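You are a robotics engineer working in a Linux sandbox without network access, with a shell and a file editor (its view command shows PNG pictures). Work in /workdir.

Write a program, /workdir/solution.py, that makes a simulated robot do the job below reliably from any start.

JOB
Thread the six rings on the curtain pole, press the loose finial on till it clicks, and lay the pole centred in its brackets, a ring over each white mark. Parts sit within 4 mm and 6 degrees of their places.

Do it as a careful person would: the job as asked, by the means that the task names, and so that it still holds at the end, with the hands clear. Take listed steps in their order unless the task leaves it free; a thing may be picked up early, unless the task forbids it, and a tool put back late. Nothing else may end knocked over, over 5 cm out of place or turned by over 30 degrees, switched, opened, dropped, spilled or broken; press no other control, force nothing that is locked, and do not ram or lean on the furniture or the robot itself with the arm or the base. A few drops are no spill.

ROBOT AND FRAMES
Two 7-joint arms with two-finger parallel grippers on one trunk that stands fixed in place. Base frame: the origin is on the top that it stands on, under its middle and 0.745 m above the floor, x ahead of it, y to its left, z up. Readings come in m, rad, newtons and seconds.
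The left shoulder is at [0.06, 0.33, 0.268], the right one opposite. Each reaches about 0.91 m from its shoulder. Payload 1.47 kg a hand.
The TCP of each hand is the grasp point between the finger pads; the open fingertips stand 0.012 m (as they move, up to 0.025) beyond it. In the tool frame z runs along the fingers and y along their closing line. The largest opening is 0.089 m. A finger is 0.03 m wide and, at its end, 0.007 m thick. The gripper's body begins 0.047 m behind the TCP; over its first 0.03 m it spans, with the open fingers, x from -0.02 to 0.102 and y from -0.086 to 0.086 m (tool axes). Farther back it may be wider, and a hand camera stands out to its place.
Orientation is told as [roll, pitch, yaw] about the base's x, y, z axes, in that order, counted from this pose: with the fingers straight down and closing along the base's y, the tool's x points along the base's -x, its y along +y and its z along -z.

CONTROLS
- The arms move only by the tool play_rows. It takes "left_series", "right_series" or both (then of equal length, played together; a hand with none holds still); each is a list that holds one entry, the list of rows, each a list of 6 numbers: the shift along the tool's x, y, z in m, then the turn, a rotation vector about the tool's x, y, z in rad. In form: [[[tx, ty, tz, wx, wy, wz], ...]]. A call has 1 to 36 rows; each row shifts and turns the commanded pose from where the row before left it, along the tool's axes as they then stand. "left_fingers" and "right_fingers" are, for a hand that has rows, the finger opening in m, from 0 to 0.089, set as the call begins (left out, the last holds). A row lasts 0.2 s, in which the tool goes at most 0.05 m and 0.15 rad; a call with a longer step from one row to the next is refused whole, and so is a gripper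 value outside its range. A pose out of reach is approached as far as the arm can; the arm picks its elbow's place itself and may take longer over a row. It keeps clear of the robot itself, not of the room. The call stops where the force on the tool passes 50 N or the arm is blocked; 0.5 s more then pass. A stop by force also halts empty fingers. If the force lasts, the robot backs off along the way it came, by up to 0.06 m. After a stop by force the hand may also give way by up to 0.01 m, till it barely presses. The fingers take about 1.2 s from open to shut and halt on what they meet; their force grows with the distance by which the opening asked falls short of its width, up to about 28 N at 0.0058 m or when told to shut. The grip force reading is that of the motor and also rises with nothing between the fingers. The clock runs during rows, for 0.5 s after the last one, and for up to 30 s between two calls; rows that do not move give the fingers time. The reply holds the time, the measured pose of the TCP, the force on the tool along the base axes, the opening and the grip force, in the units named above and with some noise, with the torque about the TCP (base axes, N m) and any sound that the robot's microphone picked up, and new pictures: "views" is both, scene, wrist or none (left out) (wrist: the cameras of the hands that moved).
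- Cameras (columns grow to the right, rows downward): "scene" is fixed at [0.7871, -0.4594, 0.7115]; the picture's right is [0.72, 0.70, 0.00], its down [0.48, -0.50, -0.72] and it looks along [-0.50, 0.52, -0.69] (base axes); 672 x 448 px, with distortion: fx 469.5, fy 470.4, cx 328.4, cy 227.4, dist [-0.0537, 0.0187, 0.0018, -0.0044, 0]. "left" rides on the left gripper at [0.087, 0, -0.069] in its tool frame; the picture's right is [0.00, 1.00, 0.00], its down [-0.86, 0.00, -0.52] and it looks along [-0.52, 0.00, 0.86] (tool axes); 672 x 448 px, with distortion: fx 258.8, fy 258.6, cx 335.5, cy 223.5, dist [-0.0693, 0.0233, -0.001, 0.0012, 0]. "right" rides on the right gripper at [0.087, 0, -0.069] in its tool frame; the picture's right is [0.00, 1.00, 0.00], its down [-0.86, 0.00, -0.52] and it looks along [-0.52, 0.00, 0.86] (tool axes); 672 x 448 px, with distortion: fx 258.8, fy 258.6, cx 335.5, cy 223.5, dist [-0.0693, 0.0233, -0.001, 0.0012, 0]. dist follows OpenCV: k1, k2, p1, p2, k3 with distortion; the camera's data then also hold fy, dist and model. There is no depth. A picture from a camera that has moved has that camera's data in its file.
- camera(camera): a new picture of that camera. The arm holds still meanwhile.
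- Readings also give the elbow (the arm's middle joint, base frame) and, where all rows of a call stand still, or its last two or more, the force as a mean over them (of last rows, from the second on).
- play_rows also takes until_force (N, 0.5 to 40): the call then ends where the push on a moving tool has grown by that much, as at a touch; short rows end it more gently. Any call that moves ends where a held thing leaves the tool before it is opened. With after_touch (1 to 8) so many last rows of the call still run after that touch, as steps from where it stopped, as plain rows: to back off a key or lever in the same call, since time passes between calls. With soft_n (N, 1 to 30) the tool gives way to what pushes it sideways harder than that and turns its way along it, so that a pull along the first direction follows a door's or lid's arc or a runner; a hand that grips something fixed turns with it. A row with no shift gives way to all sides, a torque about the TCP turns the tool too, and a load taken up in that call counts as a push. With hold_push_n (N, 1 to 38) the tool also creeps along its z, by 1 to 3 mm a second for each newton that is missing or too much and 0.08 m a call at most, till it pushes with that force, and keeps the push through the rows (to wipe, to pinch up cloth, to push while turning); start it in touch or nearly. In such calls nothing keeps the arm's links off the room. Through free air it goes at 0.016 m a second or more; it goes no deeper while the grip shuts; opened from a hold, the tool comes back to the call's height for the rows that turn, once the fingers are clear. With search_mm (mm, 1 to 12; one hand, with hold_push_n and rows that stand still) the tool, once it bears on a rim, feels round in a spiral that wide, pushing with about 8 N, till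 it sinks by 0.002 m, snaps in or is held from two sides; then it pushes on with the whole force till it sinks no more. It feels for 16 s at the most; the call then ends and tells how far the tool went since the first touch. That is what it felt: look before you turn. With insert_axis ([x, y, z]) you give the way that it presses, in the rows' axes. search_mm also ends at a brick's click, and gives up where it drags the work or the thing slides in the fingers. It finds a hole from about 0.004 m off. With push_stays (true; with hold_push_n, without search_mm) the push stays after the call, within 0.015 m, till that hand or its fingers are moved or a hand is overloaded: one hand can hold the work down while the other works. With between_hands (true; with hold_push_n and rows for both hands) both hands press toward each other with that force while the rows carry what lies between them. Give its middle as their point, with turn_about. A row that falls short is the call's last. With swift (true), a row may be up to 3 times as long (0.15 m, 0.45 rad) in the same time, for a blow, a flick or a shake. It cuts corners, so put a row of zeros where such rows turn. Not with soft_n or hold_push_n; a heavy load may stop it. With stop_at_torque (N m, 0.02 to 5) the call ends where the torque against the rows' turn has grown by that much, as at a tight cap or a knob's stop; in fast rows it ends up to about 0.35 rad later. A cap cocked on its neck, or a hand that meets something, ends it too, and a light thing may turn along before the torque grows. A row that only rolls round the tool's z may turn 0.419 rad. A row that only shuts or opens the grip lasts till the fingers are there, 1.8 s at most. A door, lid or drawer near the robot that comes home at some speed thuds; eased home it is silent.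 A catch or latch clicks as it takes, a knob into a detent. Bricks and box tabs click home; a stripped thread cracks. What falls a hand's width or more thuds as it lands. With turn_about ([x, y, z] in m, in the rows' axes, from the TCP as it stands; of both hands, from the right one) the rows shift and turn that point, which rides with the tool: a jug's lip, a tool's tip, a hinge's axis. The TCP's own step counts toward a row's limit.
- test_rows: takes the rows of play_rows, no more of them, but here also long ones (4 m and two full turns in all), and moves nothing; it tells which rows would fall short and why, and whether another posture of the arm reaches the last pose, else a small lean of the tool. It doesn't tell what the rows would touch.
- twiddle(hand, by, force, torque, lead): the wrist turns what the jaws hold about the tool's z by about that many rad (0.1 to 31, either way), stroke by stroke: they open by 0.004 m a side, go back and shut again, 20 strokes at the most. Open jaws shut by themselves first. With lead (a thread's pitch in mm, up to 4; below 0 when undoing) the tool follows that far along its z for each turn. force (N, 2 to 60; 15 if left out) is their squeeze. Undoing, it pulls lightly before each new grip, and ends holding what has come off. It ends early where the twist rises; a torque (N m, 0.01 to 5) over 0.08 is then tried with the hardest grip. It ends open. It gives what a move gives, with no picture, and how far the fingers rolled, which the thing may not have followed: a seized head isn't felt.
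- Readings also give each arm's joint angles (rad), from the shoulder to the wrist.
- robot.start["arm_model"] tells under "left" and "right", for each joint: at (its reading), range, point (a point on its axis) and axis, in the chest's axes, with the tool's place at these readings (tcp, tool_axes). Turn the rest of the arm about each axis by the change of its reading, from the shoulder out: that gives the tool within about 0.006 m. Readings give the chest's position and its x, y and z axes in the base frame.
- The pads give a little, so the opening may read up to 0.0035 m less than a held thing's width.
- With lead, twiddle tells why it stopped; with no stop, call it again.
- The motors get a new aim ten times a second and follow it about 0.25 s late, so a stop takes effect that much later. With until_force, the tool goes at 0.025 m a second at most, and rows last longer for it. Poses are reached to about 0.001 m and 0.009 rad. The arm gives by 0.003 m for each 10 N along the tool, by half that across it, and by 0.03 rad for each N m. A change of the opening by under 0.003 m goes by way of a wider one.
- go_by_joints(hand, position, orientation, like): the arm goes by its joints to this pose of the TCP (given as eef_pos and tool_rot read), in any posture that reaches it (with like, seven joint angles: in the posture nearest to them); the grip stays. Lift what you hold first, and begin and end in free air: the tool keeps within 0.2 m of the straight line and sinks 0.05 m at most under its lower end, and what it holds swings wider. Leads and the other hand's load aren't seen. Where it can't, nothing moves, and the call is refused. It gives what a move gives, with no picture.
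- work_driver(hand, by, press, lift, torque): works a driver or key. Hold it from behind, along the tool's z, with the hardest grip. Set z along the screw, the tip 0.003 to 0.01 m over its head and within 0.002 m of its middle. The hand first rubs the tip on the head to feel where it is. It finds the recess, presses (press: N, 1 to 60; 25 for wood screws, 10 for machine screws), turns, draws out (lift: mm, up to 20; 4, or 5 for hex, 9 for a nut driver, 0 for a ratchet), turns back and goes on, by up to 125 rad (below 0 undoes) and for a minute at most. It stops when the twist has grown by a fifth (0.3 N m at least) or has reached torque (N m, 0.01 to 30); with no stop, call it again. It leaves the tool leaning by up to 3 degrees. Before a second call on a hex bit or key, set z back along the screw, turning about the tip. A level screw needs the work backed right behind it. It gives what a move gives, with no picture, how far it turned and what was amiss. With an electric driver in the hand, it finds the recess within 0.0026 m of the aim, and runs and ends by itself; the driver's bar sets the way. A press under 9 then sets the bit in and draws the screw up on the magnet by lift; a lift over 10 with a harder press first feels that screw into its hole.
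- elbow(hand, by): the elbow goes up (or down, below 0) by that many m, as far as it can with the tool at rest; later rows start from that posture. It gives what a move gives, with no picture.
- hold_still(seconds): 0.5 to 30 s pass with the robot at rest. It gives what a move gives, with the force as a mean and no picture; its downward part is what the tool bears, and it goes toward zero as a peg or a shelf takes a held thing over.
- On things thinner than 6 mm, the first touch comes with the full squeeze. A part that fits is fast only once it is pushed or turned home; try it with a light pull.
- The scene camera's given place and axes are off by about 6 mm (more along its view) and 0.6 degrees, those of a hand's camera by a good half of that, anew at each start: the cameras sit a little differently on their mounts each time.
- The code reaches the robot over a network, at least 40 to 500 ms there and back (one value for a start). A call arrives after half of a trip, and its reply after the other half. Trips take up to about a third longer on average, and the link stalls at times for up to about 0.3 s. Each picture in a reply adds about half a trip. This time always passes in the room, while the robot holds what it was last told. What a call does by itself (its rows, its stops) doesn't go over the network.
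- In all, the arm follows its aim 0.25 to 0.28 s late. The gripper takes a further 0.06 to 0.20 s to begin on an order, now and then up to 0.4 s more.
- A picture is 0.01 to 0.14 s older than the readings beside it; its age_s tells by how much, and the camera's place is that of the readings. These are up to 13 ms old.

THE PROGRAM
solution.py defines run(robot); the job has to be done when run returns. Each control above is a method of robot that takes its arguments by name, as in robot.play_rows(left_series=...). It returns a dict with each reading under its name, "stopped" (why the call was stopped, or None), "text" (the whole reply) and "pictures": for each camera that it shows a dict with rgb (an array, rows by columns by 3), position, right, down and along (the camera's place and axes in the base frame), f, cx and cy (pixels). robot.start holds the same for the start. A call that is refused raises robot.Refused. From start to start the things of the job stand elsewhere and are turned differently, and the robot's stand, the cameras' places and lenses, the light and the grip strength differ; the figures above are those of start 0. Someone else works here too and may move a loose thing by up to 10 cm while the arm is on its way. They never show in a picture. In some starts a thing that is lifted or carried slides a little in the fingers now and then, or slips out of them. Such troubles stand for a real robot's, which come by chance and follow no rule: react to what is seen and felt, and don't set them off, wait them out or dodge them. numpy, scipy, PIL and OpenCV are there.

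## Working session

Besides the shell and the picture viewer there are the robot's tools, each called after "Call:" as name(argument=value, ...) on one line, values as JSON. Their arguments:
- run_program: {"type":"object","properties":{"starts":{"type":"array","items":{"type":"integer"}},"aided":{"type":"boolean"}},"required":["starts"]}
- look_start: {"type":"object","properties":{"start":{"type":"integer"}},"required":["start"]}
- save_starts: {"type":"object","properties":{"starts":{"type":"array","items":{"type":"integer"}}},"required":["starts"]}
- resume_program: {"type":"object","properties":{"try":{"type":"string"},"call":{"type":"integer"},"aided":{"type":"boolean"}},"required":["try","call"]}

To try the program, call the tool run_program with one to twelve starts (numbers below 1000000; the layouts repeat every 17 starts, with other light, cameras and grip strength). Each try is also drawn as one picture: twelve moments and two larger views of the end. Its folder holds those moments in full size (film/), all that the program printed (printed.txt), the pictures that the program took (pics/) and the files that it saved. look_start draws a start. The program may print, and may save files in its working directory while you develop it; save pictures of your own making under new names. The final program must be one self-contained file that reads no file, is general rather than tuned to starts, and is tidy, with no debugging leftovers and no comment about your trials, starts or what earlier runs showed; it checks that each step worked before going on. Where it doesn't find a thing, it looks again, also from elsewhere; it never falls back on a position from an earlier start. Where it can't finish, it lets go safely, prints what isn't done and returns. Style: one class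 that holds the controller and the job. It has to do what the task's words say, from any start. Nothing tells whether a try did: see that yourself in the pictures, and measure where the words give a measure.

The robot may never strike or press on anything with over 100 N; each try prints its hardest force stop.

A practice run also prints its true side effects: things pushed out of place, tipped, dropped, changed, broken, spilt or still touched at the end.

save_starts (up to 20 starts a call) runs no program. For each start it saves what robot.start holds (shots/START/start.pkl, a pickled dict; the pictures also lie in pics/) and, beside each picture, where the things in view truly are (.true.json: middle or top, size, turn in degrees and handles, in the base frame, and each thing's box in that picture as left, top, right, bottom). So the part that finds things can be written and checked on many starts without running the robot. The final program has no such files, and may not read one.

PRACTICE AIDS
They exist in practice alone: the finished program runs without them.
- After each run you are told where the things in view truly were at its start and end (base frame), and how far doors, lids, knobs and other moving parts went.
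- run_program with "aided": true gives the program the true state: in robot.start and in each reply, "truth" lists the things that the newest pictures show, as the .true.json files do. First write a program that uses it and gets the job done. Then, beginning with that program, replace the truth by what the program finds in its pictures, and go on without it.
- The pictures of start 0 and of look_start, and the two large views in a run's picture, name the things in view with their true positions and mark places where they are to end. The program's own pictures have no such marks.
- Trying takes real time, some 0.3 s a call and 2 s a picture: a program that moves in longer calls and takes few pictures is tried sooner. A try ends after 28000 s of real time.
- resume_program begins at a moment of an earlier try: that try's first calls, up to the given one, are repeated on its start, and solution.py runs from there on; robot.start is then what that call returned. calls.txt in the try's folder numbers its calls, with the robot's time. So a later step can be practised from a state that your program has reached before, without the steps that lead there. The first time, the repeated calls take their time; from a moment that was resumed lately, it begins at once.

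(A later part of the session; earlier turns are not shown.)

View /workdir/tmp/z.png

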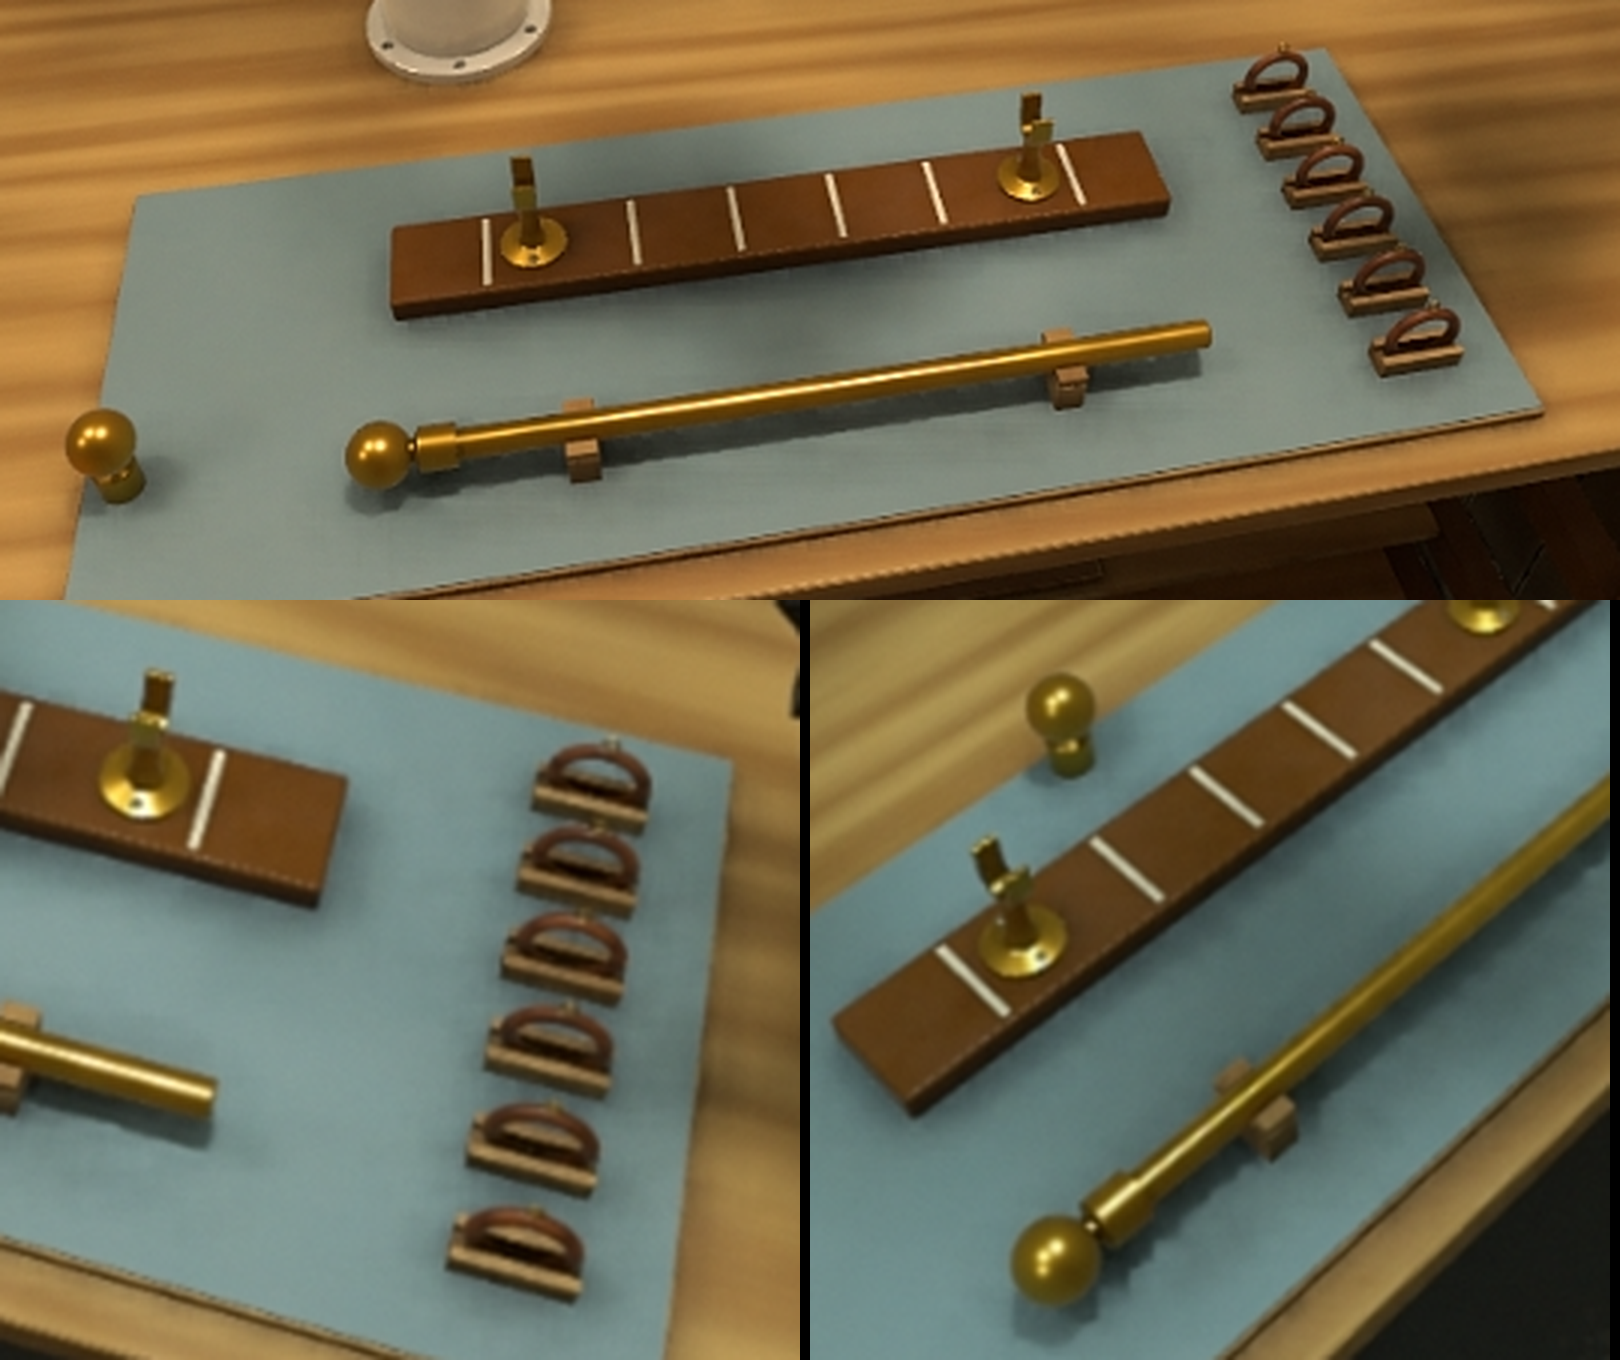

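View /workdir/runs/002_start14/pics/000_scene.png

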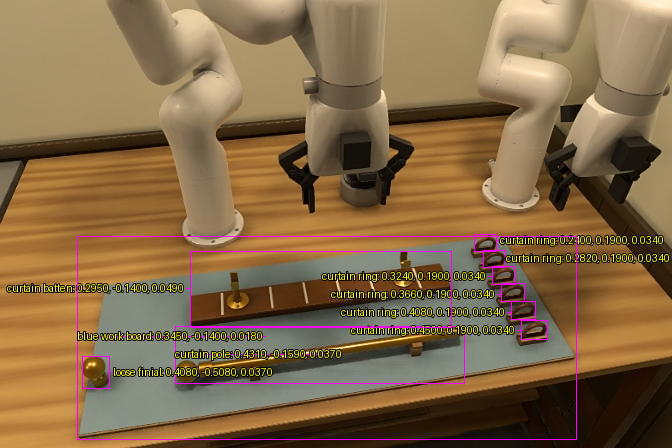

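```bash
cd /workdir; ls runs runs/*; cat shots/14/pics/000_right.true.json; echo; cat shots/10/pics/000_scene.true.json
```

```text
runs:
002_start14

runs/002_start14:
pics
{"time_s": 0.0, "things": [{"name": "curtain pole", "centre": [0.431, -0.159, 0.037], "size": [0.034, 0.034, 0.458], "yaw": 180.0, "tilt": 90, "foot_top_z": [0.017, 0.057], "box": [142, 175, 476, 200]}, {"name": "curtain ring", "centre": [0.45, 0.19, 0.034], "size": [0.007, 0.043, 0.051], "yaw": 0.0, "tilt": 180, "foot_top_z": [0.009, 0.06], "box": [529, 193, 564, 207]}, {"name": "curtain ring", "centre": [0.408, 0.19, 0.034], "size": [0.007, 0.043, 0.051], "yaw": 0.0, "tilt": 180, "foot_top_z": [0.009, 0.06], "box": [540, 165, 578, 178]}, {"name": "curtain ring", "centre": [0.366, 0.19, 0.034], "size": [0.007, 0.043, 0.051], "yaw": 0.0, "tilt": 180, "foot_top_z": [0.009, 0.06], "box": [552, 134, 595, 146]}, {"name": "curtain ring", "centre": [0.324, 0.19, 0.034], "size": [0.007, 0.043, 0.051], "yaw": 0.0, "tilt": 180, "foot_top_z": [0.009, 0.06], "box": [566, 100, 614, 110]}, {"name": "curtain ring", "centre": [0.282, 0.19, 0.034], "size": [0.007, 0.043, 0.051], "yaw": 0.0, "tilt": 180, "foot_top_z": [0.009, 0.06], "box": [582, 58, 638, 68]}, {"name": "curtain ring", "centre": [0.24, 0.19, 0.034], "size": [0.007, 0.043, 0.051], "yaw": 0.0, "tilt": 180, "foot_top_z": [0.009, 0.06], "box": [603, 1, 674, 22]}, {"name": "loose finial", "centre": [0.408, -0.508, 0.037], "size": [0.034, 0.034, 0.056], "yaw": -85.0, "tilt": 0, "foot_top_z": [0.009, 0.065], "box": [27, 159, 82, 188]}, {"name": "curtain batten", "centre": [0.295, -0.14, 0.049], "size": [0.46, 0.06, 0.079], "yaw": 90.0, "tilt": 0, "foot_top_z": [0.009, 0.088], "box": [113, 45, 523, 106]}, {"name": "blue work board", "centre": [0.345, -0.14,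 0.018], "size": [0.78, 0.3, 0.036], "yaw": 90.0, "tilt": 0, "foot_top_z": [0.0, 0.036], "box": [-20, -16, 691, 216]}]}
{"time_s": 0.0, "things": [{"name": "curtain pole", "centre": [0.481, -0.159, 0.037], "size": [0.034, 0.034, 0.458], "yaw": 180.0, "tilt": 90, "foot_top_z": [0.017, 0.057], "box": [175, 331, 460, 363]}, {"name": "curtain ring", "centre": [0.5, 0.19, 0.034], "size": [0.007, 0.043, 0.051], "yaw": 0.0, "tilt": 180, "foot_top_z": [0.009, 0.06], "box": [523, 361, 552, 380]}, {"name": "curtain ring", "centre": [0.458, 0.19, 0.034], "size": [0.007, 0.043, 0.051], "yaw": 0.0, "tilt": 180, "foot_top_z": [0.009, 0.06], "box": [517, 340, 545, 359]}, {"name": "curtain ring", "centre": [0.416, 0.19, 0.034], "size": [0.007, 0.043, 0.051], "yaw": 0.0, "tilt": 180, "foot_top_z": [0.009, 0.06], "box": [512, 321, 538, 340]}, {"name": "curtain ring", "centre": [0.374, 0.19, 0.034], "size": [0.007, 0.043, 0.051], "yaw": 0.0, "tilt": 180, "foot_top_z": [0.009, 0.06], "box": [507, 303, 533, 321]}, {"name": "curtain ring", "centre": [0.332, 0.19, 0.034], "size": [0.007, 0.043, 0.051], "yaw": 0.0, "tilt": 180, "foot_top_z": [0.009, 0.06], "box": [503, 287, 527, 305]}, {"name": "curtain ring", "centre": [0.29, 0.19, 0.034], "size": [0.007, 0.043, 0.051], "yaw": 0.0, "tilt": 180, "foot_top_z": [0.009, 0.06], "box": [498, 272, 522, 289]}, {"name": "loose finial", "centre": [0.401, -0.561, 0.015], "size": [0.034, 0.034, 0.056], "yaw": 13.0, "tilt": 82, "foot_top_z": [-0.011, 0.042], "box": [81, 299, 115, 319]}, {"name": "curtain batten", "centre": [0.345, -0.14, 0.049], "size": [0.46, 0.06, 0.079], "yaw": 90.0, "tilt": 0, "foot_top_z": [0.009, 0.088], "box": [205, 262, 462, 322]}, {"name": "blue work board", "centre": [0.395, -0.14, 0.018], "size": [0.78, 0.3, 0.036], "yaw": 90.0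, "tilt": 0, "foot_top_z": [0.0, 0.036], "box": [80, 260, 581, 413]}]}
```

```bash
mkdir -p /workdir/dev; cd /workdir; cat > dev/base0.py <<'EOF'
import numpy as np, cv2, pickle, json
from scipy.spatial.transform import Rotation as Rot
R0=np.diag([-1.,1,-1])
def rpy(r,p,y): return Rot.from_euler('xyz',[r,p,y]).as_matrix()@R0
def to_rpy(R): return Rot.from_matrix(R@R0).as_euler('xyz')
def frame(z,x):
    z=np.array(z,float); z/=np.linalg.norm(z); x=np.array(x,float); x=x-z*(x@z); x/=np.linalg.norm(x)
    return np.column_stack([x,np.cross(z,x),z])
D=np.pi/180
class B:
    def __init__(s,robot):
        s.r=robot; s.s=dict(robot.start); s.truth={}; s.n=0
        s.note(robot.start)
    def note(s,o):
        s.s.update(o); s.last=o
        if o.get('stopped'): print('STOPPED',o['stopped'])
        return o
    def things(s,name):
        t=s.s['truth']
        if isinstance(t,dict): t=t.get('things',t)
        return [x for x in t if x['name']==name]
    def pose(s,h): return np.array(s.s[h+'_eef_pos']),rpy(*s.s[h+'_tool_rot'])
    def rows(s,h,p,R=None,step=0.03,turn=0.12,n=None):
        p0,R0_=s.pose(h)
        if R is None: R=R0_
        p=np.array(p,float)
        w=Rot.from_matrix(R0_.T@R).as_rotvec()
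        if n is None: n=int(max(1,np.ceil(np.linalg.norm(p-p0)/step),np.ceil(np.linalg.norm(w)/turn)))
        out=[];Rc=R0_
        for i in range(n):
            out.append([float(v) for v in list(Rc.T@((p-p0)/n))+list(w/n)])
            Rc=Rc@Rot.from_rotvec(w/n).as_matrix()
        return out
    def go(s,h,p,R=None,step=0.03,turn=0.12,f=None,**kw):
        rows=s.rows(h,p,R,step,turn)
        for i in range(0,len(rows),36):
            a={h+'_series':[rows[i:i+36]]}
            if f is not None: a[h+'_fingers']=f
            o=s.note(s.r.play_rows(**a,**kw))
            if o.get('stopped'): break
        return o
    def grip(s,h,f,n=1,**kw):
        return s.note(s.r.play_rows(**{h+'_series':[[[0.]*6]*n],h+'_fingers':f},**kw))
    def pic(s,c,name=None):
        o=s.note(s.r.camera(camera=c)); p=o['pictures'][c]
        if name:
            q=dict(p); q['tcp']={h:s.pose(h) for h in('left','right')}; q['truth']=o.get('truth')
            pickle.dump(q,open(name+'.pkl','wb'))
        return p
    def show(s,tag,h):
        print(tag,h,'t',s.s['clock'],'p',s.s[h+'_eef_pos'],'r',s.s[h+'_tool_rot'],'F',s.s[h+'_ft_force'],'M',s.s[h+'_moment'],'w',s.s[h+'_width'],'g',s.s[h+'_grip_force'])
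    def lookat(s,h,target,dist,R,name=None):
        along=R@np.array([-0.5165,0,0.8562]); cam=np.array(target)-along*dist
        s.go(h,cam-R@np.array([0.087,0,-0.069]),R,step=0.04)
        s.show('look',h)
        return s.pic(h,name)
EOF
cat > dev/e1.py <<'EOF'
def run(robot):
    b=B(robot)
    print(type(robot.start['truth']), str(robot.start['truth'])[:300])
    bat=np.array(b.things('curtain batten')[0]['centre']); bx,by=bat[:2]
    fin=np.array(b.things('loose finial')[0]['centre'])
    L='left';Rr='right'
    b.lookat(L,[bx+0.0,by+0.33,0.03],0.2,rpy(0,0,0),'rings_a')
    print(b.last['text'])
    b.go(L,[bx-0.03,by+0.33,0.085],rpy(0,0,0)); b.pic(L,'rings_b')
    b.go(L,[bx,by+0.33,0.2],rpy(0,0,0))
    b.go(L,[bx,by+0.33,0.2],rpy(0,30*D,0)); b.pic(L,'rings_c')
    b.go(L,[bx+0.05,by+0.33,0.15],rpy(0,0,-90*D)); b.pic(L,'rings_d')
    b.go(L,[bx+0.0,by+0.19,0.16],rpy(0,0,-90*D));
    b.go(L,[bx+0.0,by+0.19,0.10],rpy(0,0,-90*D)); b.pic(L,'bracket_a')
    b.go(L,[bx+0.0,by+0.19,0.16],rpy(0,0,-90*D));
    b.go(L,[bx+0.136,by+0.22,0.16],rpy(0,0,-90*D));
    b.go(L,[bx+0.136,by+0.21,0.08],rpy(0,0,-90*D)); b.pic(L,'poleend_a')
    b.go(L,[bx+0.136,by+0.33,0.25],rpy(0,0,0));
    b.go(Rr,[bx+0.136,by-0.2,0.08],rpy(0,0,0)); b.pic(Rr,'fixedfin')
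    b.go(Rr,[bx+0.136,by-0.2,0.15],rpy(0,0,0))
    b.go(Rr,[bx,by-0.15,0.15],rpy(0,0,0)); b.go(Rr,[bx,by-0.15,0.11],rpy(0,0,0)); b.pic(Rr,'bracket_b')
    b.go(Rr,[bx,by,0.25],rpy(0,30*D,0)); b.pic(Rr,'batten')
    b.go(Rr,fin+[0,0,0.15],rpy(0,0,0)); b.go(Rr,fin+[0,0,0.06],rpy(0,0,0)); b.pic(Rr,'finial')
    b.go(Rr,fin+[0,0,0.011],rpy(0,0,0)); b.note(robot.hold_still(seconds=1)); b.show('before',Rr)
    b.grip(Rr,0.0); b.show('grip',Rr); print(b.last['text'])
    b.go(Rr,fin+[0,0,0.06]); b.note(robot.hold_still(seconds=2)); b.show('lift',Rr); b.pic(Rr,'finial_held')
    b.go(Rr,fin+[0,0,0.011]); b.grip(Rr,0.06)
    b.go(Rr,fin+[0,0,0.15])
    b.go(Rr,[bx+0.136,by-0.03,0.15],rpy(0,0,90*D),f=0.04)
    b.go(Rr,[bx+0.136,by-0.03,0.037],rpy(0,0,90*D)); b.note(robot.hold_still(seconds=2)); b.show('before',Rr)
    b.pic(Rr,'pole_pre')
    b.grip(Rr,0.0); b.show('grip',Rr)
    b.go(Rr,[bx+0.136,by-0.03,0.1],step=0.01); b.note(robot.hold_still(seconds=3)); b.show('lift',Rr); b.pic(Rr,'pole_held'); print(b.things('curtain pole'))
    b.pic('scene')
    b.go(Rr,[bx+0.136,by-0.03,0.037],step=0.01); b.grip(Rr,0.04)
    b.go(Rr,[bx+0.136,by-0.03,0.2])
EOF
cat dev/base0.py dev/e1.py > solution.py
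```

```text
(no output)
```

Call:
run_program(starts=[7], aided=true)

```text
start 7: the program ran to its end; ended at 64 s after 49 calls; force stops 1, the hardest at 59 N; side effects: none; picture: runs/003_start7/film.png
truly, at the start (base frame, m): curtain pole middle [0.481, -0.109, 0.037], turned 180.0 degrees; curtain ring middle [0.5, 0.24, 0.034], turned 0.0 degrees; curtain ring middle [0.458, 0.24, 0.034], turned 0.0 degrees; curtain ring middle [0.416, 0.24, 0.034], turned 0.0 degrees; curtain ring middle [0.374, 0.24, 0.034], turned 0.0 degrees; curtain ring middle [0.332, 0.24, 0.034], turned 0.0 degrees; curtain ring middle [0.29, 0.24, 0.034], turned 0.0 degrees; loose finial middle [0.392, -0.375, 0.037], turned -173.0 degrees; curtain batten middle [0.345, -0.09, 0.049], turned 90.0 degrees; blue work board middle [0.395, -0.09, 0.018], turned 90.0 degrees
truly, at the end (base frame, m): curtain pole middle [0.481, -0.109, 0.037], turned 180.0 degrees; curtain ring middle [0.5, 0.24, 0.034], turned 0.0 degrees; curtain ring middle [0.458, 0.24, 0.034], turned 0.0 degrees; curtain ring middle [0.416, 0.24, 0.034], turned 0.0 degrees; curtain ring middle [0.374, 0.24, 0.034], turned 0.0 degrees; curtain ring middle [0.332, 0.24, 0.034], turned 0.0 degrees; curtain ring middle [0.29, 0.24, 0.034], turned 0.0 degrees; loose finial middle [0.39, -0.375, 0.037], turned -172.0 degrees; blue work board middle [0.395, -0.09, 0.018], turned 90.0 degrees; curtain batten middle [0.345, -0.09, 0.049], turned 90.0 degrees
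<class 'list'> [{'name': 'curtain pole', 'centre': [0.481, -0.109, 0.037], 'size': [0.034, 0.034, 0.458], 'yaw': 180.0, 'tilt': 90, 'foot_top_z': [0.017, 0.057]}, {'name': 'curtain ring', 'centre': [0.5, 0.24, 0.034], 'size': [0.007, 0.043, 0.051], 'yaw': 0.0, 'tilt': 180, 'foot_top_z': [0.009, 0.06]}, {'name': 'c
look left t 2.2 p [0.3288, 0.2423, 0.1331] r [0.004, -0.002, 0.0] F [-0.7, 1.0, 0.1] M [-0.01, 0.0, -0.03] w 0.0886 g 0.0
taken
before right t 35.6 p [0.394, -0.3748, 0.0482] r [0.0, -0.007, 0.0] F [-0.8, 0.6, -0.1] M [-0.01, 0.01, -0.03] w 0.089 g 0.0
grip right t 37.4 p [0.394, -0.3748, 0.0482] r [0.0, -0.007, 0.0] F [-0.3, -0.6, -0.5] M [0.01, -0.03, -0.03] w 0.0332 g 27.8
clock: 37.4
left_eef_pos: [0.4809, 0.238, 0.2505]
left_tool_rot: [0.002, -0.004, 0.001]
left_ft_force: [-0.1, -0.5, 0.2]
left_mean force: [-0.23, 0.04, 0.05]
left_moment: [0.04, -0.03, 0.01]
left_width: 0.0886
left_grip_force: 0.2
left_joint angles: [-1.299, -0.679, 1.23, 2.093, 0.649, 1.36, 2.833]
left_elbow: [0.0622, 0.1538, 0.5065]
right_eef_pos: [0.394, -0.3748, 0.0482]
right_tool_rot: [0.0, -0.007, 0.0]
right_ft_force: [-0.3, -0.6, -0.5]
right_mean force: [0.15, -0.05, 0.39]
right_moment: [0.01, -0.03, -0.03]
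right_width: 0.0332
right_grip_force: 27.8
right_joint angles: [0.991, -0.148, -1.178, 2.723, -0.293, 0.489, -3.063]
right_elbow: [0.0881, -0.3759, 0.5599]
right joints allow a turn about the tool's z of: [6.283, -0.524]
chest position: [-0.0001, -0.0, 0.268]
chest axes: [[1.0, 0.0, 0.0], [0.0, 1.0, 0.0], [0.0, 0.0, 1.0]]
lift right t 40.9 p [0.3916, -0.3759, 0.0969] r [0.0, -0.007, 0.0] F [0.3, -0.7, -0.2] M [0.05, -0.01, -0.02] w 0.0332 g 28.1
before right t 51.1 p [0.4631, -0.1741, 0.1565] r [0.005, 0.0, 1.229] F [-0.3, -0.4, -0.3] M [-0.01, 0.0, -0.01] w 0.0406 g 0.0
grip right t 52.6 p [0.4631, -0.1741, 0.1565] r [0.005, 0.0, 1.229] F [0.2, -0.4, -0.5] M [0.01, 0.01, -0.02] w 0.0 g 20.8
lift right t 58.6 p [0.4819, -0.1208, 0.0984] r [0.005, -0.002, 1.229] F [0.0, -0.2, 0.4] M [0.01, 0.01, 0.04] w 0.0 g 21.0
[{'name': 'curtain pole', 'centre': [0.481, -0.109, 0.037], 'size': [0.034, 0.034, 0.458], 'yaw': 180.0, 'tilt': 90, 'foot_top_z': [0.017, 0.057]}]
STOPPED stopped in row 7 (right hand): the force on the tool passed its limit at 59 N (the readings are from after the stop); the commanded pose is now the measured one
```

```bash
cd /workdir; ls runs/003_start7 runs/003_start7/pics; cat runs/003_start7/calls.txt | tail -22; cat > dev/mont.py <<'EOF'
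import sys
from PIL import Image, ImageDraw
out=sys.argv[1]; cols=int(sys.argv[2]); fs=sys.argv[3:]
ims=[Image.open(f).convert('RGB') for f in fs]
w,h=ims[0].size
W=Image.new('RGB',(w*cols,h*((len(ims)+cols-1)//cols)))
for k,im in enumerate(ims):
    ImageDraw.Draw(im).text((3,3),fs[k].split('/')[-1],fill=(255,0,255)); W.paste(im,((k%cols)*w,(k//cols)*h))
W.save(out)
EOF
python3 dev/mont.py tmp/a.png 2 $(ls runs/003_start7/pics/*.png | grep -v 000_ | head -6); python3 dev/mont.py tmp/b.png 2 $(ls runs/003_start7/pics/*.png | grep -v 000_ | tail -n +7|head -6)
```

```text
runs/003_start7:
batten.pkl
bracket_a.pkl
bracket_b.pkl
calls.txt
film
film.png
finial.pkl
finial_held.pkl
fixedfin.pkl
pics
pole_held.pkl
pole_pre.pkl
poleend_a.pkl
printed.txt
rings_a.pkl
rings_b.pkl
rings_c.pkl
rings_d.pkl
solution.py

runs/003_start7/pics:
000_left.json
000_left.png
000_right.json
000_right.png
000_scene.json
000_scene.png
002_left.json
002_left.png
004_left.json
004_left.png
008_left.json
008_left.png
010_left.json
010_left.png
014_left.json
014_left.png
018_left.json
018_left.png
022_right.json
022_right.png
027_right.json
027_right.png
029_right.json
029_right.png
033_right.json
033_right.png
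040_right.json
040_right.png
049_right.json
049_right.png
054_right.json
054_right.png
055_scene.json
055_scene.png
28 33.0 s camera
29 34.0 s play_rows
30 35.6 s hold_still
31 37.4 s play_rows
32 38.4 s play_rows
33 40.9 s hold_still
34 41.0 s camera
35 42.0 s play_rows
36 43.2 s play_rows
37 44.8 s play_rows
38 47.8 s play_rows
39 48.6 s play_rows
40 51.1 s hold_still
41 51.2 s camera
42 52.6 s play_rows
43 55.0 s play_rows
44 58.6 s hold_still
45 58.6 s camera
46 58.8 s camera
47 60.9 s play_rows
48 62.3 s play_rows
49 63.9 s play_rows
```

View /workdir/runs/003_start7/film.png

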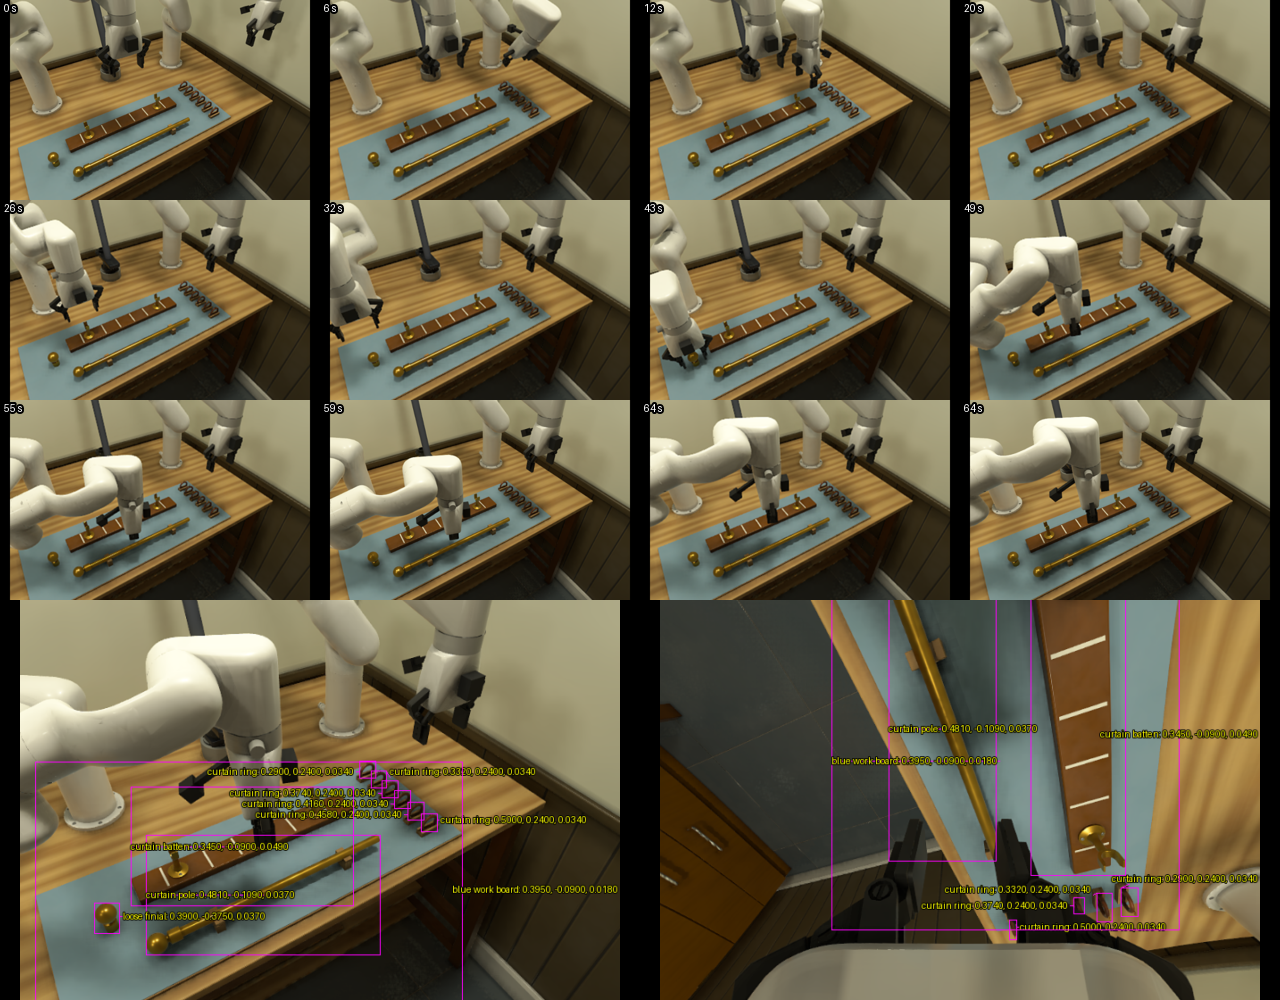

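View /workdir/tmp/a.png

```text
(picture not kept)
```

View /workdir/tmp/b.png

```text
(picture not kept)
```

```bash
cd /workdir; cat > dev/base0.py <<'EOF'
import numpy as np, cv2, pickle, json
from scipy.spatial.transform import Rotation as Rot
R0=np.diag([-1.,1,-1])
def rpy(r,p,y): return Rot.from_euler('xyz',[r,p,y]).as_matrix()@R0
def to_rpy(R): return Rot.from_matrix(R@R0).as_euler('xyz')
def frame(z,x):
    z=np.array(z,float); z/=np.linalg.norm(z); x=np.array(x,float); x=x-z*(x@z); x/=np.linalg.norm(x)
    return np.column_stack([x,np.cross(z,x),z])
D=np.pi/180
L='left';Rr='right'
def V(*a): return np.array(a,float)
class B:
    def __init__(s,robot):
        s.r=robot; s.s=dict(robot.start); s.truth={}; s.n=0
        s.note(robot.start)
        s.cmd={h:s.pose(h) for h in (L,Rr)}
    def note(s,o):
        s.s.update(o); s.last=o
        if o.get('stopped'): print('STOPPED',o['stopped'])
        for l in o.get('text','').split('\n'):
            k=l.split(':')[0]
            if not (k.startswith('left_') or k.startswith('right_') or k.startswith('chest') or k in('clock','taken') or 'joints allow' in k): print('   >>',l)
        return o
    def things(s,name):
        t=s.s['truth']
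        return [x for x in t if x['name']==name]
    def pose(s,h): return np.array(s.s[h+'_eef_pos']),rpy(*s.s[h+'_tool_rot'])
    def rows(s,h,p,R=None,step=0.03,turn=0.12,n=None):
        p0,R0_=s.cmd[h]
        if R is None: R=R0_
        p=np.array(p,float)
        w=Rot.from_matrix(R0_.T@R).as_rotvec()
        if n is None: n=int(max(1,np.ceil(np.linalg.norm(p-p0)/step),np.ceil(np.linalg.norm(w)/turn)))
        out=[];Rc=R0_
        for i in range(n):
            out.append([float(v) for v in list(Rc.T@((p-p0)/n))+list(w/n)])
            Rc=Rc@Rot.from_rotvec(w/n).as_matrix()
        s.cmd[h]=(p,R)
        return out
    def go(s,h,p,R=None,step=0.03,turn=0.12,f=None,**kw):
        rows=s.rows(h,p,R,step,turn)
        for i in range(0,len(rows),36):
            a={h+'_series':[rows[i:i+36]]}
            if f is not None: a[h+'_fingers']=f
            o=s.note(s.r.play_rows(**a,**kw))
            if o.get('stopped'): s.cmd[h]=s.pose(h); return o
        pm,Rm=s.pose(h); e=pm-s.cmd[h][0]; er=Rot.from_matrix(Rm@s.cmd[h][1].T).as_rotvec()
        if np.linalg.norm(e)>0.003 or np.linalg.norm(er)>0.02:
            print('OFF',h,e.round(4),er.round(3),s.s[h+'_joint angles'])
            if np.linalg.norm(e)>0.02 or np.linalg.norm(er)>0.1: raise RuntimeError('short')
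        return o
    def by(s,h,d,**kw): return s.go(h,s.cmd[h][0]+np.array(d),**kw)
    def jgo(s,h,p,R,like=None):
        kw={} if like is None else dict(like=like)
        o=s.note(s.r.go_by_joints(hand=h,position=[float(v) for v in p],orientation=[float(v) for v in to_rpy(R)],**kw))
        s.cmd[h]=(np.array(p,float),R); s.show('jgo',h)
    def grip(s,h,f,n=1,**kw):
        return s.note(s.r.play_rows(**{h+'_series':[[[0.]*6]*n],h+'_fingers':f},**kw))
    def still(s,t): return s.note(s.r.hold_still(seconds=t))
    def pic(s,c,name=None):
        o=s.note(s.r.camera(camera=c)); p=o['pictures'][c]
        if name:
            q=dict(p); q['tcp']={h:s.pose(h) for h in('left','right')}; q['truth']=o.get('truth')
            pickle.dump(q,open(name+'.pkl','wb'))
        return p
    def show(s,tag,h):
        pm,Rm=s.pose(h); e=pm-s.cmd[h][0]; er=Rot.from_matrix(Rm@s.cmd[h][1].T).as_rotvec()
        print(tag,h,'t',s.s['clock'],'p',s.s[h+'_eef_pos'],'err',(e*1000).round(1),(er*1000).round(0),'F',s.last.get(h+'_mean force',s.s[h+'_ft_force']),'M',s.s[h+'_moment'],'w',s.s[h+'_width'],'g',s.s[h+'_grip_force'],'q',np.round(s.s[h+'_joint angles'],2))
    def tr(s,name,cam='scene'):
        if cam: s.pic(cam)
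        print('  truth',name,[(x['centre'],x['yaw'],x['tilt'],x['foot_top_z']) for x in s.things(name)])
EOF
cat > dev/e2.py <<'EOF'
def run(robot):
    b=B(robot)
    bat=np.array(b.things('curtain batten')[0]['centre']); bx,by=bat[:2]
    px=bx+0.136
    b.jgo(Rr,[px,by-0.1,0.2],rpy(0,0,90*D))
    b.jgo(L,[bx+0.155,by+0.33,0.2],rpy(0,0,180*D))
    b.go(Rr,[px,by-0.09,0.037],f=0.04); b.still(3); b.show('before',Rr)
    b.pic(Rr,'pole_pre')
    b.grip(Rr,0.0); b.show('grip',Rr)
    b.go(Rr,[px,by-0.09,0.1],step=0.01); b.still(5); b.show('lift',Rr); b.pic(Rr,'pole_held'); b.tr('curtain pole')
    b.still(20); b.show('lift',Rr); b.tr('curtain pole')
    for k,yy in enumerate([0.0,0.09]):
        x=bx+0.155-0.042*k
        b.go(L,[x,by+0.33,0.1],rpy(0,0,180*D),f=0.06); b.pic(L,'ring_above%d'%k)
        b.go(L,[x,by+0.33,0.037]); b.show('at ring',L); b.pic(L,'ring_pre%d'%k)
        b.grip(L,0.0); b.show('ring',L); b.pic(L,'ring_grip%d'%k)
        b.go(L,[x,by+0.33,0.12]); b.pic(L,'ring_held%d'%k); b.tr('curtain ring',None)
        b.go(L,[px,by+0.26,0.1065],rpy(0,0,270*D)); b.pic(L,'ring_front%d'%k); b.tr('curtain pole')
        b.go(L,[px,by+0.22,0.1065],step=0.01); b.pic(L,'ring_near%d'%k)
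        b.go(L,[px,by+0.17,0.1065],step=0.01); b.show('on',L); b.pic(L,'ring_on%d'%k)
        b.go(L,[px,by+0.06+yy,0.1065],step=0.01); b.show('on',L)
        b.by(L,[0,0,-0.005],step=0.002)
        if k==1:
            c=b.cmd[L][0]-V(0,0,0.0065); Rk=Rot.from_rotvec([0,-50*D,0]).as_matrix()
            b.go(L,c+Rk@V(0,0,0.0065),Rk@b.cmd[L][1])
        b.grip(L,0.06); b.tr('curtain ring')
        b.go(L,b.cmd[L][0]-0.05*b.cmd[L][1][:,2]); b.pic(L,'ring_hang%d'%k)
        for i in range(3):
            b.still(10); b.tr('curtain ring',L)
        b.go(L,[px,by+0.2,0.2],rpy(0,0,270*D))
    b.tr('curtain pole')
EOF
cat dev/base0.py dev/e2.py > solution.py
```

```text
(no output)
```

Call:
run_program(starts=[7], aided=true)

```text
start 7: the program crashed; ended at 59 s after 28 calls; force stops 0; side effects: cp pole is still touched; picture: runs/004_start7/film.png
truly, at the start (base frame, m): curtain pole middle [0.481, -0.109, 0.037], turned 180.0 degrees; curtain ring middle [0.5, 0.24, 0.034], turned 0.0 degrees; curtain ring middle [0.458, 0.24, 0.034], turned 0.0 degrees; curtain ring middle [0.416, 0.24, 0.034], turned 0.0 degrees; curtain ring middle [0.374, 0.24, 0.034], turned 0.0 degrees; curtain ring middle [0.332, 0.24, 0.034], turned 0.0 degrees; curtain ring middle [0.29, 0.24, 0.034], turned 0.0 degrees; loose finial middle [0.392, -0.375, 0.037], turned -173.0 degrees; curtain batten middle [0.345, -0.09, 0.049], turned 90.0 degrees; blue work board middle [0.395, -0.09, 0.018], turned 90.0 degrees
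truly, at the end (base frame, m): curtain pole middle [0.476, -0.253, 0.084], turned 163.0 degrees; curtain ring middle [0.483, 0.143, 0.013], turned 35.0 degrees; curtain ring middle [0.499, 0.216, 0.019], turned 95.0 degrees; curtain ring middle [0.47, 0.204, 0.021], turned 77.0 degrees; curtain ring middle [0.348, 0.221, 0.026], turned -68.0 degrees; curtain ring middle [0.332, 0.175, 0.013], turned -179.0 degrees; curtain ring middle [0.286, 0.235, 0.035], turned 0.0 degrees; loose finial middle [0.391, -0.383, 0.037], turned -172.0 degrees; blue work board middle [0.392, -0.097, 0.018], turned 90.0 degrees; curtain batten middle [0.343, -0.102, 0.049], turned 90.0 degrees
12])]
lift right t 43.7 p [0.4803, -0.1797, 0.099] err [-0.7  0.3 -1. ] [-3.  3.  2.] F [-0.03, -0.02, -1.44] M [-0.03, 0.02, 0.01] w 0.015 g 28.3 q [-1.44 -1.28  1.48  2.19  1.28  1.48  1.08]
  truth curtain pole [([0.48, -0.109, 0.1], -179.0, 90, [0.08, 0.12])]
at ring left t 46.5 p [0.4995, 0.2406, 0.0377] err [-0.5  0.6  0.7] [2. 0. 2.] F [0.7, -0.2, 0.6] M [0.01, -0.02, -0.03] w 0.0599 g 0.0 q [ 0.25  0.27 -0.05  2.33  0.02  0.55  0.19]
ring left t 48.0 p [0.4992, 0.2401, 0.0378] err [-0.8  0.1  0.8] [-5. -2.  0.] F [0.31, -1.72, 0.38] M [-0.86, -0.07, -0.19] w 0.0481 g 27.0 q [ 0.25  0.26 -0.04  2.33  0.03  0.54  0.18]
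OFF left [-0.0048 -0.0001 -0.0062] [0.018 0.007 0.   ] [0.26, 0.089, -0.049, 2.288, -0.016, 0.775, 0.222]
  truth curtain ring [([0.493, 0.239, 0.109], 0.0, 170, [0.082, 0.136]), ([0.451, 0.238, 0.104], -1.0, 168, [0.077, 0.132]), ([0.409, 0.239, 0.1], -1.0, 168, [0.073, 0.127]), ([0.367, 0.24, 0.095], -1.0, 169, [0.068, 0.122]), ([0.325, 0.238, 0.091], -1.0, 166, [0.063, 0.119]), ([0.284, 0.238, 0.086], -1.0, 167, [0.058, 0.115])]
STOPPED stopped in row 7 (left hand): the held thing left the tool; the commanded pose is now the measured one
   >> heard: thud
   >> stopped in row 7 (left hand): the held thing left the tool; the commanded pose is now the measured one
  truth curtain pole [([0.48, -0.109, 0.101], 177.0, 90, [0.08, 0.122])]
STOPPED stopped in row 5 (right hand): the held thing left the tool; the commanded pose is now the measured one
   >> stopped in row 5 (right hand): the held thing left the tool; the commanded pose is now the measured one
on left t 55.8 p [0.4846, 0.1017, 0.102] err [0. 0. 0.] [0. 0. 0.] F [-0.8, -0.2, -0.7] M [-0.02, 0.01, 0.04] w 0.0 g 23.0 q [ 0.44  0.22  0.05  2.15 -0.03  0.78  1.1 ]
OFF left [ 0.0061  0.0199 -0.0031] [0.025 0.007 0.025] [0.595, 0.421, 0.094, 1.852, -0.077, 0.909, 1.337]
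Traceback (most recent call last):
  File "solution.py", line 92, in run
    b.go(L,[px,by+0.06+yy,0.1065],step=0.01); b.show('on',L)
    ~~~~^^^^^^^^^^^^^^^^^^^^^^^^^^^^^^^^^^^^
  File "solution.py", line 50, in go
    if np.linalg.norm(e)>0.02 or np.linalg.norm(er)>0.1: raise RuntimeError('short')
                                                         ^^^^^^^^^^^^^^^^^^^^^^^^^^^
RuntimeError: short
```

```bash
cd /workdir; head -12 runs/004_start7/printed.txt; python3 dev/mont.py tmp/a.png 2 $(ls runs/004_start7/pics/*.png | grep -v 000_ | grep -v scene| head -6)
```

```text
jgo right t 4.8 p [0.4811, -0.1904, 0.1998] err [ 0.1 -0.4 -0.2] [-2.  0. -2.] F [0.0, 0.5, 1.1] M [-0.01, 0.04, 0.0] w 0.089 g 0.1 q [-1.46 -1.19  1.27  2.09  1.09  1.63  1.09]
jgo left t 8.3 p [0.4996, 0.2397, 0.2] err [-0.4 -0.3  0. ] [ 4. -0. -2.] F [-0.2, -0.1, -0.1] M [-0.01, -0.03, 0.01] w 0.0886 g 0.1 q [ 0.2  -0.04  0.    2.17 -0.    1.01  0.2 ]
before right t 13.8 p [0.4798, -0.1799, 0.0354] err [-1.2  0.1 -1.6] [-2.  2.  2.] F [-0.07, -0.01, -0.01] M [0.01, 0.0, -0.01] w 0.04 g 0.0 q [-1.46 -1.34  1.62  2.22  1.41  1.39  1.05]
grip right t 15.4 p [0.4801, -0.18, 0.0358] err [-0.9  0.  -1.2] [-2.  3.  2.] F [-0.02, -0.14, 0.23] M [0.0, 0.01, -0.03] w 0.015 g 28.1 q [-1.47 -1.34  1.62  2.22  1.41  1.39  1.05]
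lift right t 23.0 p [0.4803, -0.1797, 0.099] err [-0.7  0.3 -1. ] [-3.  3.  2.] F [-0.02, 0.0, -1.57] M [-0.06, 0.01, -0.04] w 0.015 g 27.6 q [-1.44 -1.28  1.48  2.19  1.28  1.48  1.08]
  truth curtain pole [([0.48, -0.109, 0.1], -179.0, 90, [0.08, 0.12])]
lift right t 43.7 p [0.4803, -0.1797, 0.099] err [-0.7  0.3 -1. ] [-3.  3.  2.] F [-0.03, -0.02, -1.44] M [-0.03, 0.02, 0.01] w 0.015 g 28.3 q [-1.44 -1.28  1.48  2.19  1.28  1.48  1.08]
  truth curtain pole [([0.48, -0.109, 0.1], -179.0, 90, [0.08, 0.12])]
at ring left t 46.5 p [0.4995, 0.2406, 0.0377] err [-0.5  0.6  0.7] [2. 0. 2.] F [0.7, -0.2, 0.6] M [0.01, -0.02, -0.03] w 0.0599 g 0.0 q [ 0.25  0.27 -0.05  2.33  0.02  0.55  0.19]
ring left t 48.0 p [0.4992, 0.2401, 0.0378] err [-0.8  0.1  0.8] [-5. -2.  0.] F [0.31, -1.72, 0.38] M [-0.86, -0.07, -0.19] w 0.0481 g 27.0 q [ 0.25  0.26 -0.04  2.33  0.03  0.54  0.18]
OFF left [-0.0048 -0.0001 -0.0062] [0.018 0.007 0.   ] [0.26, 0.089, -0.049, 2.288, -0.016, 0.775, 0.222]
  truth curtain ring [([0.493, 0.239, 0.109], 0.0, 170, [0.082, 0.136]), ([0.451, 0.238, 0.104], -1.0, 168, [0.077, 0.132]), ([0.409, 0.239, 0.1], -1.0, 168, [0.073, 0.127]), ([0.367, 0.24, 0.095], -1.0, 169, [0.068, 0.122]), ([0.325, 0.238, 0.091], -1.0, 166, [0.063, 0.119]), ([0.284, 0.238, 0.086], -1.0, 167, [0.058, 0.115])]
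```

View /workdir/tmp/a.png

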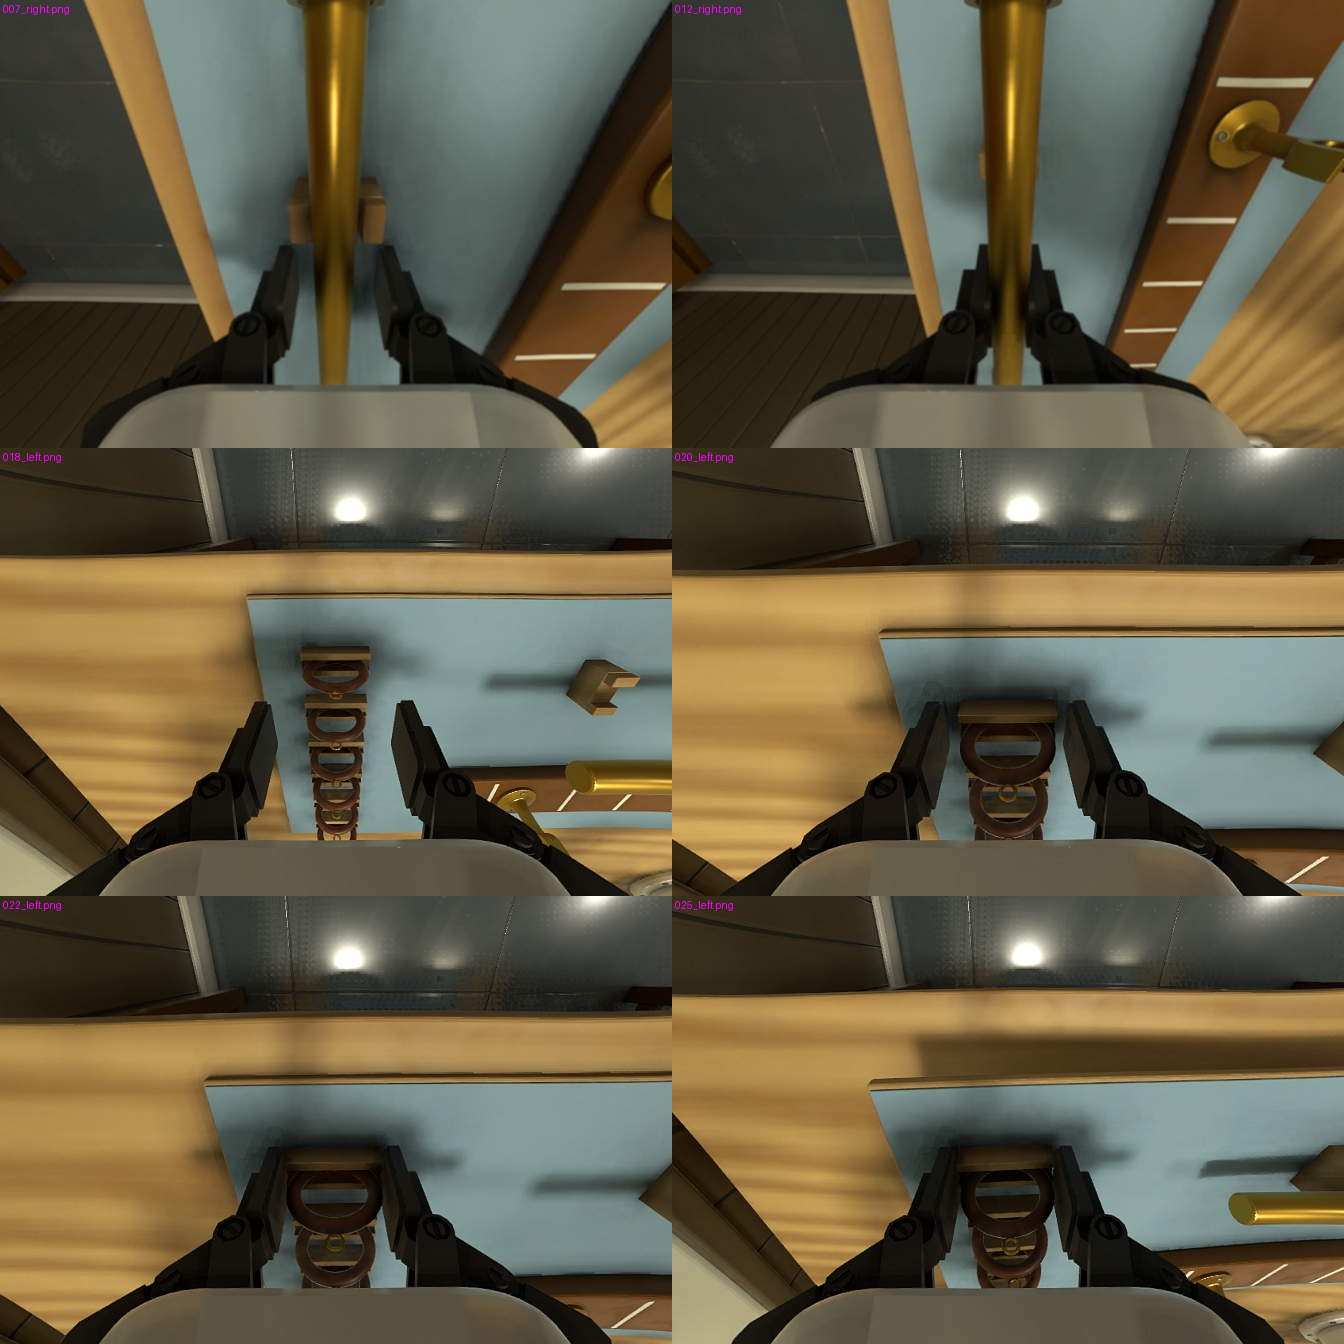

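```bash
cd /workdir; cat > dev/cam.py <<'EOF'
import numpy as np, cv2, pickle
def K(p): return np.array([[p['f'],0,p['cx']],[0,p['fy'],p['cy']],[0,0,1.]])
def Rc(p): return np.array([p['right'],p['down'],p['along']],float)
def proj(p,X):
    X=np.atleast_2d(np.array(X,float)); c=(X-np.array(p['position']))@Rc(p).T
    return cv2.projectPoints(c,np.zeros(3),np.zeros(3),K(p),np.array(p['dist'],float))[0][:,0]
def ray(p,uv):
    n=cv2.undistortPointsIter(np.array(uv,float).reshape(-1,1,2),K(p),np.array(p['dist'],float),None,None,(3,50,1e-9))[:,0]
    d=np.c_[n,np.ones(len(n))]@Rc(p); return d/np.linalg.norm(d,axis=1)[:,None]
def plane(p,uv,axis,val):
    d=ray(p,uv); o=np.array(p['position']); t=(val-o[axis])/d[:,axis]; return o+d*t[:,None]
def load(f): return pickle.load(open(f,'rb'))
def crop(p,box,s,lines=(),gamma=0.7):
    x0,y0,x1,y1=box; im=(255*(p['rgb'][y0:y1,x0:x1]/255.)**gamma).astype(np.uint8)
    im=cv2.resize(im,None,fx=s,fy=s,interpolation=cv2.INTER_CUBIC)
    for l in lines:
        uv=(proj(p,l)-[x0,y0]+0.5)*s-0.5
        cv2.polylines(im,[np.round(uv*16).astype(np.int32)],False,(0,255,0),1,cv2.LINE_AA,4)
    return im
def save(f,ims):
    h=max(i.shape[0] for i in ims); W=np.zeros((h,sum(i.shape[1] for i in ims),3),np.uint8); x=0
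    for i in ims: W[:i.shape[0],x:x+i.shape[1]]=i; x+=i.shape[1]
    cv2.imwrite(f,W[:,:,::-1])
def circ(c,u,v,r,n=60):
    t=np.linspace(0,2*np.pi,n)[:,None]; return np.array(c)+r*(np.cos(t)*np.array(u)+np.sin(t)*np.array(v))
def box(c,s):
    c=np.array(c); s=np.array(s)/2
    idx=[(-1,-1,-1),(1,-1,-1),(1,1,-1),(-1,1,-1),(-1,-1,-1),(-1,-1,1),(1,-1,1),(1,-1,-1),(1,-1,1),(1,1,1),(1,1,-1),(1,1,1),(-1,1,1),(-1,1,-1),(-1,1,1),(-1,-1,1)]
    return c+s*np.array(idx)
EOF
python3 -c "
import sys; sys.path.insert(0,'dev')
from cam import *
p=load('runs/004_start7/ring_pre0.pkl'); q=load('runs/003_start7/bracket_a.pkl'); r=load('runs/003_start7/rings_d.pkl')
Y=[0,1,0];Z=[0,0,1];X=[1,0,0]
a=crop(p,(270,230,400,380),5,[circ([0.5,0.24,0.0305],Y,Z,0.018),box([0.508,0.24,0.015],[0.008,0.048,0.012])])
b=crop(q,(290,220,390,370),5,[circ([0.345,0.06,0.076],X,Z,0.008),circ([0.345,0.06,0.021],X,Y,0.018),[[0.32,0.085,0.021],[0.37,0.085,0.021]]])
c=crop(r,(320,130,420,240),5,[circ([0.458,0.24,0.0305],Y,Z,0.018),box([0.466,0.24,0.015],[0.008,0.048,0.012])])
save('tmp/a.png',[a,b,c])
"
```

```text
(no output)
```

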